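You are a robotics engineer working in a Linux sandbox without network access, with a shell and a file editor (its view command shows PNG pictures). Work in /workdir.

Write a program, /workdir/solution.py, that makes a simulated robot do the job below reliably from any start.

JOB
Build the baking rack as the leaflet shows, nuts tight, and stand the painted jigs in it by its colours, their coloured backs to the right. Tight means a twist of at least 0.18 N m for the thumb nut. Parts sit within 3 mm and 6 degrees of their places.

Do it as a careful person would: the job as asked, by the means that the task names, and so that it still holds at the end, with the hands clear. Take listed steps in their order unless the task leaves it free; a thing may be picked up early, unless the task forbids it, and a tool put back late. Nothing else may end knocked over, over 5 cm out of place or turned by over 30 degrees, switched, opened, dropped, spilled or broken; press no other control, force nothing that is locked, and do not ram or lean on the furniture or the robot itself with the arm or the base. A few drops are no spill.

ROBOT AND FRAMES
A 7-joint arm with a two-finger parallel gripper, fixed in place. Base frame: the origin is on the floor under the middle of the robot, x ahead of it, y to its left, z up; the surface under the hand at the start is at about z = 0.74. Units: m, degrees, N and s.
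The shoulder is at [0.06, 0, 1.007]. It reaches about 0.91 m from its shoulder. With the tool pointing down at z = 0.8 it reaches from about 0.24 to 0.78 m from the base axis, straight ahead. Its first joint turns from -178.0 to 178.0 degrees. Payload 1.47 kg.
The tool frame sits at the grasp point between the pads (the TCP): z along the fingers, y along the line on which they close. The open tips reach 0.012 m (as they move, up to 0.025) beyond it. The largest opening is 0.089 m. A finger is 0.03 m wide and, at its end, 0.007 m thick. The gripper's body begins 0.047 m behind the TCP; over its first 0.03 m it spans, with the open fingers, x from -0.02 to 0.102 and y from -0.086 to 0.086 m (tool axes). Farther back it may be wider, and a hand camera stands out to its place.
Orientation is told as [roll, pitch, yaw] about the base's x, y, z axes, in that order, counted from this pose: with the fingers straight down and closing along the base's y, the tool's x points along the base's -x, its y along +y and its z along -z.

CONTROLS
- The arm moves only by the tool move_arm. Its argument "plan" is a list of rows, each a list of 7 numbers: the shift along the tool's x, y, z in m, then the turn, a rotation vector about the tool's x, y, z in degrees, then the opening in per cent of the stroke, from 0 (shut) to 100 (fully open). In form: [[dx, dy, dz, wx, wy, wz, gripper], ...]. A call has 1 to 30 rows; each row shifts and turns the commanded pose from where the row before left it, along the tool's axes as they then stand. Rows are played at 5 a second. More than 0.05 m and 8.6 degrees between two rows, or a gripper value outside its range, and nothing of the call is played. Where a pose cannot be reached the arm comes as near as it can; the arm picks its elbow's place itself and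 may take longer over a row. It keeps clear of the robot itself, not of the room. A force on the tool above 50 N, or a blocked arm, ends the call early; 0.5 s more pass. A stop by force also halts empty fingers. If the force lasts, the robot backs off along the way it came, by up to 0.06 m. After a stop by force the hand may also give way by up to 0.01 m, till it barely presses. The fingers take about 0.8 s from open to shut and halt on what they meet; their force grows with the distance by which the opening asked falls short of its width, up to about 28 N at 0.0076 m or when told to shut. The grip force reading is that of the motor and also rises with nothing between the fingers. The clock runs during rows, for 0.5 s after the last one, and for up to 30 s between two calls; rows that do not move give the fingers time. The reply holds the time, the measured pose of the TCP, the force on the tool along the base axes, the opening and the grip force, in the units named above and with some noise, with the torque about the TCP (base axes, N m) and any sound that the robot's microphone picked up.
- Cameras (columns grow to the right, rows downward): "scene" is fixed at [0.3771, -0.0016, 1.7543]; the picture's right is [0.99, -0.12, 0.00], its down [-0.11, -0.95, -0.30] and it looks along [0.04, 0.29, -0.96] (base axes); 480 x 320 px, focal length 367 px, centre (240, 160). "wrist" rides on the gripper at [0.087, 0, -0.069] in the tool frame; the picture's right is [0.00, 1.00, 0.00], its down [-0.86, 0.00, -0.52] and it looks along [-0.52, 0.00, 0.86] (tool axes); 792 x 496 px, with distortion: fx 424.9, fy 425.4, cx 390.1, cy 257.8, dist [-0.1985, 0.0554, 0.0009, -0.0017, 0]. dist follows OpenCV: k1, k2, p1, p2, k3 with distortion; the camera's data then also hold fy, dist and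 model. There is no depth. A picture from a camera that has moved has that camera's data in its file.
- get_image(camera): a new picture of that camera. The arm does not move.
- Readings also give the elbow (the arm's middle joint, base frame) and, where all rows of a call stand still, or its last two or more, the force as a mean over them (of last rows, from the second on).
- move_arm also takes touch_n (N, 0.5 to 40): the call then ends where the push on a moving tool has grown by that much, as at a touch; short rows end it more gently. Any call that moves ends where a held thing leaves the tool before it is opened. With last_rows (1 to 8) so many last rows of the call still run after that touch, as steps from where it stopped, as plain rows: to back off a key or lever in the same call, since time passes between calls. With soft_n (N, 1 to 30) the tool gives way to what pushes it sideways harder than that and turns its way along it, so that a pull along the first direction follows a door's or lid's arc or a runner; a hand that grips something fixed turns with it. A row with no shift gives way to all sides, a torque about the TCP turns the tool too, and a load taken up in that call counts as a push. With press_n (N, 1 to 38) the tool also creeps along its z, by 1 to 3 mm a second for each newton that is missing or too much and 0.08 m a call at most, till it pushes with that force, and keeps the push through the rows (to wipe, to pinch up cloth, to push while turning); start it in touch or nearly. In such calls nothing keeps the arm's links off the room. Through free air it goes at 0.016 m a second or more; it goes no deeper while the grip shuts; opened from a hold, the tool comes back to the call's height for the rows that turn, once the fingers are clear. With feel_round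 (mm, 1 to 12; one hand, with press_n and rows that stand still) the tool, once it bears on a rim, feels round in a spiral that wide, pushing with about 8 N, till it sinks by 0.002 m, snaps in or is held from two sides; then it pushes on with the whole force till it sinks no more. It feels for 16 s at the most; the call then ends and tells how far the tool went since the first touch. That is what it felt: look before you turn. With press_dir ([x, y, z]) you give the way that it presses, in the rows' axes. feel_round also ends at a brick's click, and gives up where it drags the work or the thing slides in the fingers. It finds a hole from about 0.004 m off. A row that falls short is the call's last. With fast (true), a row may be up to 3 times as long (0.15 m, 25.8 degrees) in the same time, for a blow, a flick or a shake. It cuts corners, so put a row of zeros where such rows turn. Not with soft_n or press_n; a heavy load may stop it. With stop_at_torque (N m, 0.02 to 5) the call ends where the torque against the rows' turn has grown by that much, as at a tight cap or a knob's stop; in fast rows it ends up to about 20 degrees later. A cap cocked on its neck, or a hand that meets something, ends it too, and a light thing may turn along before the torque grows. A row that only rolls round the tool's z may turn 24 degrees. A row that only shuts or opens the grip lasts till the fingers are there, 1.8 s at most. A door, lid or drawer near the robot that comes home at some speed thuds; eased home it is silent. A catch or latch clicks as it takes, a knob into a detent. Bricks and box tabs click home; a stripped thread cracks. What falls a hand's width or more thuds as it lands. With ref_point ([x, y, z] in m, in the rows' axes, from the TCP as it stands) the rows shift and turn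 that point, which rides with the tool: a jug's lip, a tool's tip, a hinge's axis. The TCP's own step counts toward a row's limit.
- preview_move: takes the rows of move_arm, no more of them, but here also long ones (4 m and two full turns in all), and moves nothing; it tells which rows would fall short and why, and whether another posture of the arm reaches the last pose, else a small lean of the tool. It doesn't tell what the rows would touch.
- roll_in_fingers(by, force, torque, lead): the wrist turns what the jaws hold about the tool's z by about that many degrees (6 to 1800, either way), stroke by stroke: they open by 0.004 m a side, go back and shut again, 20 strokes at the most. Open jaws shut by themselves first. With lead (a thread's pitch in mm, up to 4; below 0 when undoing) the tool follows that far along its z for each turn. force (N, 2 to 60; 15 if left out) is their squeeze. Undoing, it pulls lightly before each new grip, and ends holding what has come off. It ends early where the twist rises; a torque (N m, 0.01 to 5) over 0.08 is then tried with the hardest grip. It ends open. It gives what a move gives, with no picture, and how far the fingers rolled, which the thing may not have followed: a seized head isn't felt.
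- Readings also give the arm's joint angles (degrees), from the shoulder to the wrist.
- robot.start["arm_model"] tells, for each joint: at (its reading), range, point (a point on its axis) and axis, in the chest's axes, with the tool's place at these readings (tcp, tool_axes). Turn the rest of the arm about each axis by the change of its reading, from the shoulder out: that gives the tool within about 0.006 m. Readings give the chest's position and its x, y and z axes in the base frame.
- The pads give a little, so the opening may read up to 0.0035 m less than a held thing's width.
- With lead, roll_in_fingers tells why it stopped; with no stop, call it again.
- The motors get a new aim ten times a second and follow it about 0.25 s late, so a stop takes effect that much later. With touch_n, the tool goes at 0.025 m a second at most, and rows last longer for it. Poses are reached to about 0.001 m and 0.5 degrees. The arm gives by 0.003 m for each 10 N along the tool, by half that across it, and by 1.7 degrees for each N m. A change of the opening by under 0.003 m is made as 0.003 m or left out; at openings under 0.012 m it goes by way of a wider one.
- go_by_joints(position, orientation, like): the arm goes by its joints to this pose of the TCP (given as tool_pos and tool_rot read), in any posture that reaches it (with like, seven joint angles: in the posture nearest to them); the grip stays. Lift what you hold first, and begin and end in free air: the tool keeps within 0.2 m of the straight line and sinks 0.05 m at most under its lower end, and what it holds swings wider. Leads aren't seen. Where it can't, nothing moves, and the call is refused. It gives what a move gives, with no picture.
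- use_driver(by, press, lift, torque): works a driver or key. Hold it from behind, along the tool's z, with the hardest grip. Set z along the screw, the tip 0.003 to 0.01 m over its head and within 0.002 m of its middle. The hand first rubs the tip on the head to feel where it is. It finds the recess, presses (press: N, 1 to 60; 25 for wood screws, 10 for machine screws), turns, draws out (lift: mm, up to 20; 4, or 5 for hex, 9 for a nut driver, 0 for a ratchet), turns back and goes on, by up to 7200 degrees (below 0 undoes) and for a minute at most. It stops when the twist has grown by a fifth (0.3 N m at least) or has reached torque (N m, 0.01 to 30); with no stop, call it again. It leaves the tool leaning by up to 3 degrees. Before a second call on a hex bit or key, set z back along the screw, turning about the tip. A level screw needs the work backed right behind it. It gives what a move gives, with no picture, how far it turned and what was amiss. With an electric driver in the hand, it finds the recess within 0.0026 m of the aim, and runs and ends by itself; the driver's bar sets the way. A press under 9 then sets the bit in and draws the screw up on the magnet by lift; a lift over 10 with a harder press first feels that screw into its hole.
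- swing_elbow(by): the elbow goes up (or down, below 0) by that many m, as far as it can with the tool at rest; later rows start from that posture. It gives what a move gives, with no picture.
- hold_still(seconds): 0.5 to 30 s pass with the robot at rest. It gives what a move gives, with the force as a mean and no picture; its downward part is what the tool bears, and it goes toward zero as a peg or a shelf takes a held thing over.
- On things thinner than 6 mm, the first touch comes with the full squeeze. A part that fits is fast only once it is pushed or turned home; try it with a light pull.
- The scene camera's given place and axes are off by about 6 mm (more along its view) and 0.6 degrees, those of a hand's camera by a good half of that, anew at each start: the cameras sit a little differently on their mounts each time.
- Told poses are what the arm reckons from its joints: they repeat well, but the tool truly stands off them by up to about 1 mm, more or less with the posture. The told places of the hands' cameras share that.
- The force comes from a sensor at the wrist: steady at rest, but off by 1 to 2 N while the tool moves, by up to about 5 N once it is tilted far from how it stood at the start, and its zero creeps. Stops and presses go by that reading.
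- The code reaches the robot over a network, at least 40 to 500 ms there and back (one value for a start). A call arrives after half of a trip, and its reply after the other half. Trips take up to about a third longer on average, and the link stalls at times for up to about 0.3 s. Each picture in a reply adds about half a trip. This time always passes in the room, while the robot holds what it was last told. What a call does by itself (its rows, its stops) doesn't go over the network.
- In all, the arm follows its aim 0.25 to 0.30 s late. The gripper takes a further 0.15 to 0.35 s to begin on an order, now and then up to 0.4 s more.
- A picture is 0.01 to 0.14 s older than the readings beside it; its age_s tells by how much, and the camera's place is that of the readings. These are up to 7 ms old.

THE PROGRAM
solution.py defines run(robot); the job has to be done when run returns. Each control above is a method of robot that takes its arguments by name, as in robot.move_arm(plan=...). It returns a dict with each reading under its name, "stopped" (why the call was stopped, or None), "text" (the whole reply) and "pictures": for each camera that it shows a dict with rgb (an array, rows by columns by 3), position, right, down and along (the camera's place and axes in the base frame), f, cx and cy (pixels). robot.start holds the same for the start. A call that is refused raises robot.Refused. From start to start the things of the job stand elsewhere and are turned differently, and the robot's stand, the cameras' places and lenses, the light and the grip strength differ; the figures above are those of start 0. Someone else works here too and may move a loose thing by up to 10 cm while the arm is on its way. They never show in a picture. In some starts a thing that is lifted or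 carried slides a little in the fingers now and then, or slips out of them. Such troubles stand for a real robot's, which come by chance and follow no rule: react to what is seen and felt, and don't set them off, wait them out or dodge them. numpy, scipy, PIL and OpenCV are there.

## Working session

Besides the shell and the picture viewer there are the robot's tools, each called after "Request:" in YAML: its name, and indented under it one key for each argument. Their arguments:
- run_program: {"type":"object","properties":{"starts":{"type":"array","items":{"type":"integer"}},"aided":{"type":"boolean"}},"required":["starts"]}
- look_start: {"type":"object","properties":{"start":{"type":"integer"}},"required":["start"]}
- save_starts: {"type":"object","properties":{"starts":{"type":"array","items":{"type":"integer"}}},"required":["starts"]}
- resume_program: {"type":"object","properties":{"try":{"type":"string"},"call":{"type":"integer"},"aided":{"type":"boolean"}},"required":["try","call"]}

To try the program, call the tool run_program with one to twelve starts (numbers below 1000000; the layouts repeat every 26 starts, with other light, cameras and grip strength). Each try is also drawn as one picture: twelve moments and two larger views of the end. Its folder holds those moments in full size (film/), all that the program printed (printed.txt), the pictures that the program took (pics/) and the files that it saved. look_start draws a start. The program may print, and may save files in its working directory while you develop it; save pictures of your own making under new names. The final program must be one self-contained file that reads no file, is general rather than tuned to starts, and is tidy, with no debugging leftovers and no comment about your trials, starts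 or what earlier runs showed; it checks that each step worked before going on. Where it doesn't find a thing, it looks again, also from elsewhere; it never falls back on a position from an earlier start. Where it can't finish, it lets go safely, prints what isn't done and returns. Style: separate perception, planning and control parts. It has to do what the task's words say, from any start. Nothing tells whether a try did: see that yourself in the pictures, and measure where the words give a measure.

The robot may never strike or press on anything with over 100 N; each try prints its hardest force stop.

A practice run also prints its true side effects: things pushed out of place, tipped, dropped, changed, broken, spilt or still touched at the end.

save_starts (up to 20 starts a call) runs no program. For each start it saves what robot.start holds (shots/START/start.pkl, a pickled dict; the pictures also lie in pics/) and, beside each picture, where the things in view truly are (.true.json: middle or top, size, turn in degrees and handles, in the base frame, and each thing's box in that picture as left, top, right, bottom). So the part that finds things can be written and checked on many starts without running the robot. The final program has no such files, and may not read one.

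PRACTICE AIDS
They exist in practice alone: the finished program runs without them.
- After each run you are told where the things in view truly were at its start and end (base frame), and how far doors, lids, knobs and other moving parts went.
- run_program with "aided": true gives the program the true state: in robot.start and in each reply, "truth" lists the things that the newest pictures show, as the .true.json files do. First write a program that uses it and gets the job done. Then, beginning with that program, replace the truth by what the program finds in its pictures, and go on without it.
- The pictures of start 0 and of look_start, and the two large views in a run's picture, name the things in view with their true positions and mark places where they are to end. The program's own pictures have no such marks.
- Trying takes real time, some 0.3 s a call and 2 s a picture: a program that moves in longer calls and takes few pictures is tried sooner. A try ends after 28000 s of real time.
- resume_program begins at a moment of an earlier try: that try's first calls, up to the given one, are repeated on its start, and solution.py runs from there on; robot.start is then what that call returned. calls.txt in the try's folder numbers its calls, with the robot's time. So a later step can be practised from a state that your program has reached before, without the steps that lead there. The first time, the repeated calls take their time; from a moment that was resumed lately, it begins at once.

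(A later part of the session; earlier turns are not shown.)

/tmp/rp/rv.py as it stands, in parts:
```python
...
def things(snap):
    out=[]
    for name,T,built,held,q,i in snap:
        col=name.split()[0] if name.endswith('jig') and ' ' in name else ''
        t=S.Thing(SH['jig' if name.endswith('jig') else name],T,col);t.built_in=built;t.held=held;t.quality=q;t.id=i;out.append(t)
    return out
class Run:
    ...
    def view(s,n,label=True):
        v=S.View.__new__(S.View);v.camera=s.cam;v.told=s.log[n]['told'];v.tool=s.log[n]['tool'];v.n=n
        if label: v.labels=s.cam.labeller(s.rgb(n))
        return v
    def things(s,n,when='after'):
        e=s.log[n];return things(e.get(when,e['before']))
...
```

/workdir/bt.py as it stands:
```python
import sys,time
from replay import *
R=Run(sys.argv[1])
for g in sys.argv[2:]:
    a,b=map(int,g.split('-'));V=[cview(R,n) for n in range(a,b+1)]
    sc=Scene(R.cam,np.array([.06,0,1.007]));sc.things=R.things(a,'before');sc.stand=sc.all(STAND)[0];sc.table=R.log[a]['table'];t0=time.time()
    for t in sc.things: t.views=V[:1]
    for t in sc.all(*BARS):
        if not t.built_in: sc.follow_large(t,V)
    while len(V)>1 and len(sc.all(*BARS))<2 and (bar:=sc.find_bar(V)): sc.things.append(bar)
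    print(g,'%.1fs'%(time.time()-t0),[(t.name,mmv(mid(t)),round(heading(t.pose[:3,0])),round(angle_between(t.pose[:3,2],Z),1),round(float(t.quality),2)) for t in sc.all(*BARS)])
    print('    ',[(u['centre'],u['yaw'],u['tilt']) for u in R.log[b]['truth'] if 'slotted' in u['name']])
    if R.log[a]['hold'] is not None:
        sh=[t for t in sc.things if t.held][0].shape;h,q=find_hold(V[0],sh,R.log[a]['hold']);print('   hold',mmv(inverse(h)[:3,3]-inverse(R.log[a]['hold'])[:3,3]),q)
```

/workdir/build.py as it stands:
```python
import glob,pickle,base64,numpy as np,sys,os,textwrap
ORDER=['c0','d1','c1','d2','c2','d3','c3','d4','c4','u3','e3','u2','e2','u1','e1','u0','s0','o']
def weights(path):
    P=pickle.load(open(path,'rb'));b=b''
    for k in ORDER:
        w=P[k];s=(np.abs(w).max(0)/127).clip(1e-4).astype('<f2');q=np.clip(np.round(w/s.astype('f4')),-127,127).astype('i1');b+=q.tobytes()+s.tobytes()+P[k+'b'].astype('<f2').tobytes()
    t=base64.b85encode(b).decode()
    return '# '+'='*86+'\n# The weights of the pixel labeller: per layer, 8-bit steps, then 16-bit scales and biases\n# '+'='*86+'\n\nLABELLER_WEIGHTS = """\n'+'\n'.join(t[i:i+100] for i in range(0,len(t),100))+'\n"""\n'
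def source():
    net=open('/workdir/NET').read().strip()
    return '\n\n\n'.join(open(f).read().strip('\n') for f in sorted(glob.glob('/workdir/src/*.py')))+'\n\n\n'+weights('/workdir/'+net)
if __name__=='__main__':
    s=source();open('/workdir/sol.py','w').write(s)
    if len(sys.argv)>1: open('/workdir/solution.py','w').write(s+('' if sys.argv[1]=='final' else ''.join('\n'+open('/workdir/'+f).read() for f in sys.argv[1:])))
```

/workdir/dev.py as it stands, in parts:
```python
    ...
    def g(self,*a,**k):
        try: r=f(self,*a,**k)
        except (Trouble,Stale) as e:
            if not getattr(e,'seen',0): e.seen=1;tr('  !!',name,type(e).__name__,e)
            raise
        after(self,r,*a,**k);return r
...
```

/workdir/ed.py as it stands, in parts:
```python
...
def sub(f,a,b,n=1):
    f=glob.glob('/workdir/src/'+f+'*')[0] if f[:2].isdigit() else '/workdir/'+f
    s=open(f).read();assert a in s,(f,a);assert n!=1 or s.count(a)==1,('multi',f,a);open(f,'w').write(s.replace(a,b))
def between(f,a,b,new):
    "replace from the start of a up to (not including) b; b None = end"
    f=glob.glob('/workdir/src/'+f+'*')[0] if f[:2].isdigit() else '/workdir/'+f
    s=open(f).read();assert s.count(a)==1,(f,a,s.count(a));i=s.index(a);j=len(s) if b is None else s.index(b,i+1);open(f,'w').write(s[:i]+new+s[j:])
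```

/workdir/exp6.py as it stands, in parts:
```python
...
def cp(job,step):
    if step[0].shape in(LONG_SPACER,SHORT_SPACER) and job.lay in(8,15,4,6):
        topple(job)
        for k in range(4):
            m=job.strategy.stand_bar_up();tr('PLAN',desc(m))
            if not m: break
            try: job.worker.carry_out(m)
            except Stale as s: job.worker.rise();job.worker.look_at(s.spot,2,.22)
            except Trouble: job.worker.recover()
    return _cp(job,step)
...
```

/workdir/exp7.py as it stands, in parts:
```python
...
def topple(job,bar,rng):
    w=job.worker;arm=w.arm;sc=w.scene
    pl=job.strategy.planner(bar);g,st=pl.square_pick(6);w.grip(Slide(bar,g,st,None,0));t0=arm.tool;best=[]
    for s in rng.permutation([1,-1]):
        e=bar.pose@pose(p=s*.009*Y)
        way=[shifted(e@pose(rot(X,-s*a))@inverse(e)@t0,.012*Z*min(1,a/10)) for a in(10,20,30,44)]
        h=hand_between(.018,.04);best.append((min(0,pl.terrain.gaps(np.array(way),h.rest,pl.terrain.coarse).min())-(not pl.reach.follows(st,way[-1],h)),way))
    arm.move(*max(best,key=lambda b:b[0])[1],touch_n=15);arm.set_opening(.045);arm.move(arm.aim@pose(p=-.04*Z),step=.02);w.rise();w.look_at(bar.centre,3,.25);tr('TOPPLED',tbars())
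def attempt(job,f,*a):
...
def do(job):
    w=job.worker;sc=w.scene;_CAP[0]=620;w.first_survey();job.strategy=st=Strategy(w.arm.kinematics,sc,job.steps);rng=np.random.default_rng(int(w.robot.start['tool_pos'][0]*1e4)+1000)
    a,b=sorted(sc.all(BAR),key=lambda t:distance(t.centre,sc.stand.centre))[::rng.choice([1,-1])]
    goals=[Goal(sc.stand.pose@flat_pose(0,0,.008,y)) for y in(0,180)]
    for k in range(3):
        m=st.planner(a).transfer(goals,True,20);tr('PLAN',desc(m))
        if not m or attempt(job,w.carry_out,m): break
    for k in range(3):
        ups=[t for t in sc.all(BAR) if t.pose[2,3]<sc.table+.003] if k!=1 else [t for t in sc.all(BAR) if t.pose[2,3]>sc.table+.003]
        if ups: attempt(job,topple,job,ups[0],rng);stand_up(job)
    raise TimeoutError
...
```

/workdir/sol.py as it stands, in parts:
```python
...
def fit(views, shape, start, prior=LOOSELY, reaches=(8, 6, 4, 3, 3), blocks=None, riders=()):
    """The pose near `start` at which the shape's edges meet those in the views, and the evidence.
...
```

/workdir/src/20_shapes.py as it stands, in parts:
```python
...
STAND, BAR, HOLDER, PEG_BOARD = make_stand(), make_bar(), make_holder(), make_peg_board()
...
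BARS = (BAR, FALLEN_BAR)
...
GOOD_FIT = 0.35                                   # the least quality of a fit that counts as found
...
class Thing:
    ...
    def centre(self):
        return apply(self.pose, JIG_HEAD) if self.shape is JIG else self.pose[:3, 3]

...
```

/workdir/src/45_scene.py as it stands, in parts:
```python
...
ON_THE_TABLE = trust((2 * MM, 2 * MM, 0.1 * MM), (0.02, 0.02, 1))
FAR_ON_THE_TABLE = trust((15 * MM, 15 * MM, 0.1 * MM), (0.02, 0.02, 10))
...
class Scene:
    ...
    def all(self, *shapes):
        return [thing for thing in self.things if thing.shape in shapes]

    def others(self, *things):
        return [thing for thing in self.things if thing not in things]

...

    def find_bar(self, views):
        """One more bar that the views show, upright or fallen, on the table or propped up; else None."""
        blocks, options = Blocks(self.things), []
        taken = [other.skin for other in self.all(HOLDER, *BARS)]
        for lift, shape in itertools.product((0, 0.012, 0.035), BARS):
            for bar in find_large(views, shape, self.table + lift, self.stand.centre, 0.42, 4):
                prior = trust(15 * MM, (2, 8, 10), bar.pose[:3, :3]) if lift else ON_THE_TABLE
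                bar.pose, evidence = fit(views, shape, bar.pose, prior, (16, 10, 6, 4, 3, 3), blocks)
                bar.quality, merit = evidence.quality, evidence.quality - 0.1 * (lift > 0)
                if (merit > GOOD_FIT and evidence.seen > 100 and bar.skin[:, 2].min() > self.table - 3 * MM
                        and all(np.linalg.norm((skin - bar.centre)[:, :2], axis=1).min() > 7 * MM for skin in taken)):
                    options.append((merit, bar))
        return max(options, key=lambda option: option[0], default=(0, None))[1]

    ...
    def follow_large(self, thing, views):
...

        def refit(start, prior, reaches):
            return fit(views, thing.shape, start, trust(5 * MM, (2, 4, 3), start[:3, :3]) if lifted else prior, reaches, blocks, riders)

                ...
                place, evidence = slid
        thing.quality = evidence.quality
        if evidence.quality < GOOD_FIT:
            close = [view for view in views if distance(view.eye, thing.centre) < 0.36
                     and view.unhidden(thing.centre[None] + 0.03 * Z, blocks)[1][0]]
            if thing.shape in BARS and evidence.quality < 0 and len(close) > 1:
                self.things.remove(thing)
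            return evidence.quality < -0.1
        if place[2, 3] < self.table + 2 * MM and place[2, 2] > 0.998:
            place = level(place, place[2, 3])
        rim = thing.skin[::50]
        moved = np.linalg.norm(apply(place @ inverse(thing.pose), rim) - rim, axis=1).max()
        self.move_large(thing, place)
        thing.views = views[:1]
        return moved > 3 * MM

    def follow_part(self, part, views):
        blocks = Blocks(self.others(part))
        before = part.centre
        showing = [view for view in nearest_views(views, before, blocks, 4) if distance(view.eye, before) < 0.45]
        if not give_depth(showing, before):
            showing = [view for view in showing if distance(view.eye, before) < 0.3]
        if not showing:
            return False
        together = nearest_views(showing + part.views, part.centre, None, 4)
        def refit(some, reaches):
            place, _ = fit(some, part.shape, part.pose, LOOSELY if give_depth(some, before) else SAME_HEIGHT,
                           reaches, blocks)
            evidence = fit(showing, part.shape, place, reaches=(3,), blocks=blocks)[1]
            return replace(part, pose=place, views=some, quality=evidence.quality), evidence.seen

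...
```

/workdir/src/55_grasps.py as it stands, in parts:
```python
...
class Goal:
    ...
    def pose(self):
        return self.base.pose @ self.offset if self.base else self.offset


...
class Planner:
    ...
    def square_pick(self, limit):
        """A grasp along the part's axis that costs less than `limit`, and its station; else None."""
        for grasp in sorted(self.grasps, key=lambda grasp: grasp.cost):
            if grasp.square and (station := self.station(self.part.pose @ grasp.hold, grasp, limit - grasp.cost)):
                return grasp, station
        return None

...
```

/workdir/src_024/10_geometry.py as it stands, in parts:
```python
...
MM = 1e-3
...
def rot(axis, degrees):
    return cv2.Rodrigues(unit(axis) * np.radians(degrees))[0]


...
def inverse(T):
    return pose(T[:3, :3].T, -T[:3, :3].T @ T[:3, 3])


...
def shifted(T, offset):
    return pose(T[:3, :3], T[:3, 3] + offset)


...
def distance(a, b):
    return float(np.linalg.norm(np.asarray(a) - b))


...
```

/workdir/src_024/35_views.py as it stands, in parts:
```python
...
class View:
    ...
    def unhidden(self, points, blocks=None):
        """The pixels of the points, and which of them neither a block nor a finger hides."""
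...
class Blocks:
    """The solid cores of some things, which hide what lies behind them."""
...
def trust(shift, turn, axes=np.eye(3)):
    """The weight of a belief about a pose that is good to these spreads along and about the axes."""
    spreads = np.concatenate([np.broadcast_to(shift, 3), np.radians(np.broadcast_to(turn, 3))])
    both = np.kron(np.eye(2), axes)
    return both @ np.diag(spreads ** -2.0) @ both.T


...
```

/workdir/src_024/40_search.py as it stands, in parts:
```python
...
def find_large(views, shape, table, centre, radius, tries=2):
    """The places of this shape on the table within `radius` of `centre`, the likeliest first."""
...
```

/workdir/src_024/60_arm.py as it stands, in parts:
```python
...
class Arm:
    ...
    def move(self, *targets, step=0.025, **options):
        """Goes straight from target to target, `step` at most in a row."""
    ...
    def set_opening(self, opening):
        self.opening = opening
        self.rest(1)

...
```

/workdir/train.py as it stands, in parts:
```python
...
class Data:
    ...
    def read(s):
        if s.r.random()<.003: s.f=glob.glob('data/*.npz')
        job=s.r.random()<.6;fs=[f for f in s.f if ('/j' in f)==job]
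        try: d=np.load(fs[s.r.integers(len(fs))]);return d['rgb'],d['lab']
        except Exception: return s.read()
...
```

```bash
cd /workdir && cat > p5.py <<'E'
from ed import *
sub('45','''    def find_bar(self, views):
        """One more bar that the views show, upright or fallen, on the table or propped up; else None."""
        blocks, options = Blocks(self.things), []
        taken = [other.skin for other in self.all(HOLDER, *BARS)]
''','''    def find_bar(self, views, instead_of=None):
        """One more bar that the views show, upright or fallen, on the table or propped up; else None."""
        blocks, options = Blocks(self.others(instead_of)), []
        taken = [other.skin for other in self.all(HOLDER, *BARS) if other is not instead_of]
''')
between('45','        def refit(start, prior, reaches):','        if place[2, 3] < self.table + 2 * MM and','''        def refit(start, prior=FAR_ON_THE_TABLE, reaches=(24, 16, 10, 6, 4, 3)):
            prior = trust(5 * MM, (2, 4, 3), start[:3, :3]) if lifted else prior
            return fit(views, thing.shape, start, prior, reaches, blocks, riders)

        place, evidence = refit(thing.pose, ON_THE_TABLE, (8, 5, 3, 3))
        if evidence.seen < 60:
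            return False
        if evidence.quality < GOOD_FIT:
            to_beat = max(GOOD_FIT, evidence.quality + 0.25)
            found = find_large(views, thing.shape, self.table, thing.centre, 0.13) if len(views) > 1 else []
            for start in [thing, *found]:
                if all(distance(start.centre, other.centre) > 0.015 for other in self.others(thing)):
                    far, far_evidence = refit(start.pose)
                    if far_evidence.seen > 60 and far_evidence.quality > to_beat:
                        place, evidence, to_beat = far, far_evidence, far_evidence.quality
        if thing.shape in BARS and evidence.quality < 0.85:       # its long edges fit even if it has slid
            slid, slid_evidence = max((refit(place @ pose(p=slide * X)) for slide in np.arange(-0.096, 0.1, 0.008)),
                                      key=lambda result: result[1].support)
            if (slid_evidence.support > evidence.support + 0.1 * evidence.seen
                    and slid_evidence.quality > max(GOOD_FIT, evidence.quality + 0.08)):
                place, evidence = slid, slid_evidence
        thing.quality = evidence.quality
        if evidence.quality < GOOD_FIT:
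            return thing.shape in BARS and self.trace_bar(thing, views) or evidence.quality < -0.1
''')
sub('45','''    def follow_part(self, part, views):''','''    def trace_bar(self, bar, views):
        """Looks for a bar that does not fit its place any more. Tells whether it has moved or gone."""
        blocks = Blocks(self.others(bar))
        close = [view for view in views if distance(view.eye, bar.centre) < 0.36
                 and view.unhidden(bar.centre[None] + 0.03 * Z, blocks)[1][0]]
        if len(close) < 2:
            return False
        found = self.find_bar(views, bar)
        if found and distance(found.centre, bar.centre) < 0.13:
            bar.shape, bar.pose, bar.views, bar.quality = found.shape, found.pose, found.views, found.quality
            return True
        if bar.quality < 0:
            self.things.remove(bar)
        return bar.quality < 0

    def follow_part(self, part, views):''')
E
python p5.py; python build.py; sed -i '1i def facet_of(hold): return 1 if spin_in(hold) > 0 else -1' tpose.py;  python bt.py 23_141 60-60 69-70 92-93;  python bt.py 23_145 51-53; python bt.py 24_153 45-45 48-49 34-36; python bt.py 24_132 26-28 36-37
python - <<'E'
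s=open('exp7.py').read()
s=s.replace("way=[shifted(e@pose(rot(X,-s*a))@inverse(e)@t0,.012*Z*min(1,a/10)) for a in(10,20,30,44)]","way=[shifted(e@pose(rot(X,-s*a))@inverse(e)@t0,.001*Z*min(1,a/10)) for a in(10,20,30,42)]")
s=s.replace("g,st=pl.square_pick(6);","pl.grasps=[g for g in pl.grasps if g.family[2]==4];g,st=pl.square_pick(6);")
s=s.replace("arm.set_opening(.045);arm.move(arm.aim@pose(p=-.04*Z),step=.02)","arm.set_opening(.032);arm.move(arm.aim@pose(p=-.03*Z),step=.005)")
s=s.replace("_CAP[0]=620","_CAP[0]=500").replace("for k in range(3):\n        ups","for k in range(4):\n        ups").replace("if k!=1 else","if k!=plate else").replace("    goals=[Goal","    plate=0 if rng.random()<.3 else 1\n    goals=[Goal")
open('exp7.py','w').write(s)
E
python build.py dev.py exp7.py; cat train.py | head -50; ls data | wc -l
```

```text
60-60 0.6s [('bar', [424.3, 275.1, 753.7], 139, np.float64(0.0), 0.92), ('bar', [475.9, 294.0, 753.6], 135, np.float64(0.0), 0.96)]
     [([0.424, 0.276, 0.754], -41.0, 0), ([0.476, 0.295, 0.754], -45.0, 0)]
69-70 8.9s [('bar', [423.4, 275.1, 753.7], 139, np.float64(0.0), 0.94)]
     [([0.424, 0.276, 0.754], -41.0, 0), ([0.562, 0.38, 0.757], -38.0, 90)]
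92-93 9.4s [('bar', [544.5, 370.4, 778.9], 136, np.float64(2.7), 0.7)]
     [([0.545, 0.372, 0.78], -44.0, 4), ([0.561, 0.379, 0.757], -38.0, 90)]
51-53 2.8s [('bar', [452.6, 305.7, 768.0], 136, np.float64(0.0), 0.6), ('fallen bar', [332.0, 208.8, 748.7], 135, np.float64(0.0), 0.98)]
     [([0.332, 0.209, 0.749], -45.0, 90), ([0.451, 0.304, 0.768], -44.0, 0)]
45-45 0.7s [('bar', [548.2, 233.7, 752.6], 124, np.float64(0.0), 0.46), ('fallen bar', [431.5, 227.5, 893.4], 137, np.float64(0.4), 0.33)]
     [([0.459, 0.178, 0.762], -30.0, 90), ([0.549, 0.234, 0.754], -56.0, 0)]
   hold [-0.0, 0.1, -0.1] 0.723404255319149
48-49 2.8s [('bar', [548.2, 233.2, 752.6], 124, np.float64(0.0), 0.95), ('fallen bar', [454.3, 181.7, 748.8], 150, np.float64(0.0), 0.89)]
     [([0.455, 0.182, 0.749], -30.0, 90), ([0.549, 0.234, 0.754], -56.0, 0)]
34-36 6.1s [('bar', [542.7, 230.1, 753.6], 123, np.float64(0.0), 0.96), ('fallen bar', [432.4, 228.0, 748.3], 137, np.float64(0.0), 0.98)]
     [([0.433, 0.228, 0.749], -43.0, 90), ([0.543, 0.23, 0.754], -57.0, 0)]
26-28 2.7s [('bar', [526.5, 281.4, 761.8], 132, np.float64(0.5), 0.61), ('bar', [429.9, 219.0, 753.6], 136, np.float64(0.0), 0.97)]
     [([0.527, 0.281, 0.762], -49.0, 0), ([0.43, 0.219, 0.754], -44.0, 0)]
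36-37 1.6s [('bar', [403.0, 128.0, 753.2], 136, np.float64(0.0), 0.97), ('bar', [524.1, 279.7, 761.5], 132, np.float64(0.9), 0.8)]
     [([0.524, 0.279, 0.762], -49.0, 0), ([0.404, 0.128, 0.754], -44.0, 0)]
import os,sys
os.environ['OPENBLAS_NUM_THREADS']='1';os.environ['OMP_NUM_THREADS']='1'
import numpy as np,cv2,glob,pickle,time
cv2.setNumThreads(1)
from scipy.linalg.blas import sgemm
W_=(8,16,32,48,64);NC=22;HEAD=16;f4=np.float32
def prep(rgb):
    a=np.log(rgb.astype(f4)+16);l=a.mean(-1);return np.stack([(l-4.6)*1.5,(a[...,0]-a[...,2])*2-.5,(2*a[...,1]-a[...,0]-a[...,2])*3],-1)
def shapes():
    S={'c0':(27,W_[0])}
    for k in range(1,5): S[f'd{k}']=(4*W_[k-1],W_[k]);S[f'c{k}']=(9*W_[k],W_[k])
    for k in(3,2,1): S[f'u{k}']=(W_[k+1],W_[k]);S[f'e{k}']=(9*W_[k],W_[k])
    S['u0']=(W_[1],4*HEAD);S['s0']=(W_[0],HEAD);S['o']=(HEAD,NC);return S
def init():
    r=np.random.default_rng(0);P={}
    for k,(a,b) in shapes().items(): P[k]=(r.normal(size=(a,b))*np.sqrt((.4 if k[0] in'ce' and k!='c0' else 1.2)/a)).astype(f4);P[k+'b']=np.zeros(b,f4)
    return P
def rows3(x):
    B,H,W,C=x.shape;p=np.zeros((H+2,B,W+2,C),f4);p[1:-1,:,1:-1]=x.transpose(1,0,2,3)
    return np.ascontiguousarray(np.lib.stride_tricks.as_strided(p,(H+2,B,W,3*C),p.strides)).reshape(-1,3*C)
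def conv(x,w):
    B,H,W,C=x.shape;r=rows3(x);n=B*H*W;s=B*W;w=w.reshape(3,3*C,-1);o=r[:n]@w[0]
    for k in(1,2): sgemm(1.,w[k].T,r[k*s:k*s+n].T,1.,o.T,overwrite_c=1)
    return o.reshape(H,B,W,-1).transpose(1,0,2,3),r
def convb(g,w,r,need=True):
    B,H,W,D=g.shape;n=B*H*W;s=B*W;gt=np.ascontiguousarray(g.transpose(1,0,2,3)).reshape(n,D);gw=np.vstack([r[k*s:k*s+n].T@gt for k in range(3)])
    if not need: return None,gw
    return conv(g,np.ascontiguousarray(w.reshape(3,3,-1,D)[::-1,::-1].transpose(0,1,3,2)).reshape(9*D,-1))[0],gw
def s2d(x): B,H,W,C=x.shape;return x.reshape(B,H//2,2,W//2,2*C).transpose(0,1,3,2,4).reshape(B,H//2,W//2,4*C)
def d2s(x): B,H,W,C=x.shape;return x.reshape(B,H,W,2,C//2).transpose(0,1,3,2,4).reshape(B,2*H,2*W,C//4)
def mm(x,w): return (x.reshape(-1,x.shape[-1])@w).reshape(*x.shape[:-1],-1)
def up(x): return x.repeat(2,1).repeat(2,2)
def down(g): g=g[:,::2]+g[:,1::2];return g[:,:,::2]+g[:,:,1::2]
def relu(x): return np.maximum(x,0,out=x)
def fl(x): return x.reshape(-1,x.shape[-1])
def csum(g): g=fl(g);return np.ones(len(g),f4)@g
def forward(P,x,sel=None):
    K={};y,K['rc0']=conv(x,P['c0']);a=[relu(np.ascontiguousarray(y)+P['c0b'])]
    def res(h,n):
        y,K['r'+n]=conv(h,P[n]);K['h'+n]=h;o=h+y;o+=P[n+'b'];K['o'+n]=relu(o);return o
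    for k in range(1,5):
        K[f's{k}']=s2d(a[-1]);a.append(res(relu(mm(K[f's{k}'],P[f'd{k}'])+P[f'd{k}b']),f'c{k}'))
    b=a[4]
    for k in(3,2,1):
        K[f'b{k}']=b;b=res(relu(up(mm(b,P[f'u{k}'])+P[f'u{k}b'])+a[k]),f'e{k}')
    K['b0']=b;h=fl(d2s(mm(b,P['u0'])+P['u0b']));a0=fl(a[0])
    if sel is not None: h=h[sel];a0=a0[sel]
    h=relu(h+a0@P['s0']);K.update(a=a,h=h,a0=a0);return h@P['o']+P['ob'],K
def backward(P,K,g,sel):
    G={};a=K['a'];G['o']=K['h'].T@g;G['ob']=csum(g);g=(g@P['o'].T)*(K['h']>0);G['s0']=K['a0'].T@g;G['s0b']=0*P['s0b']
3860
```

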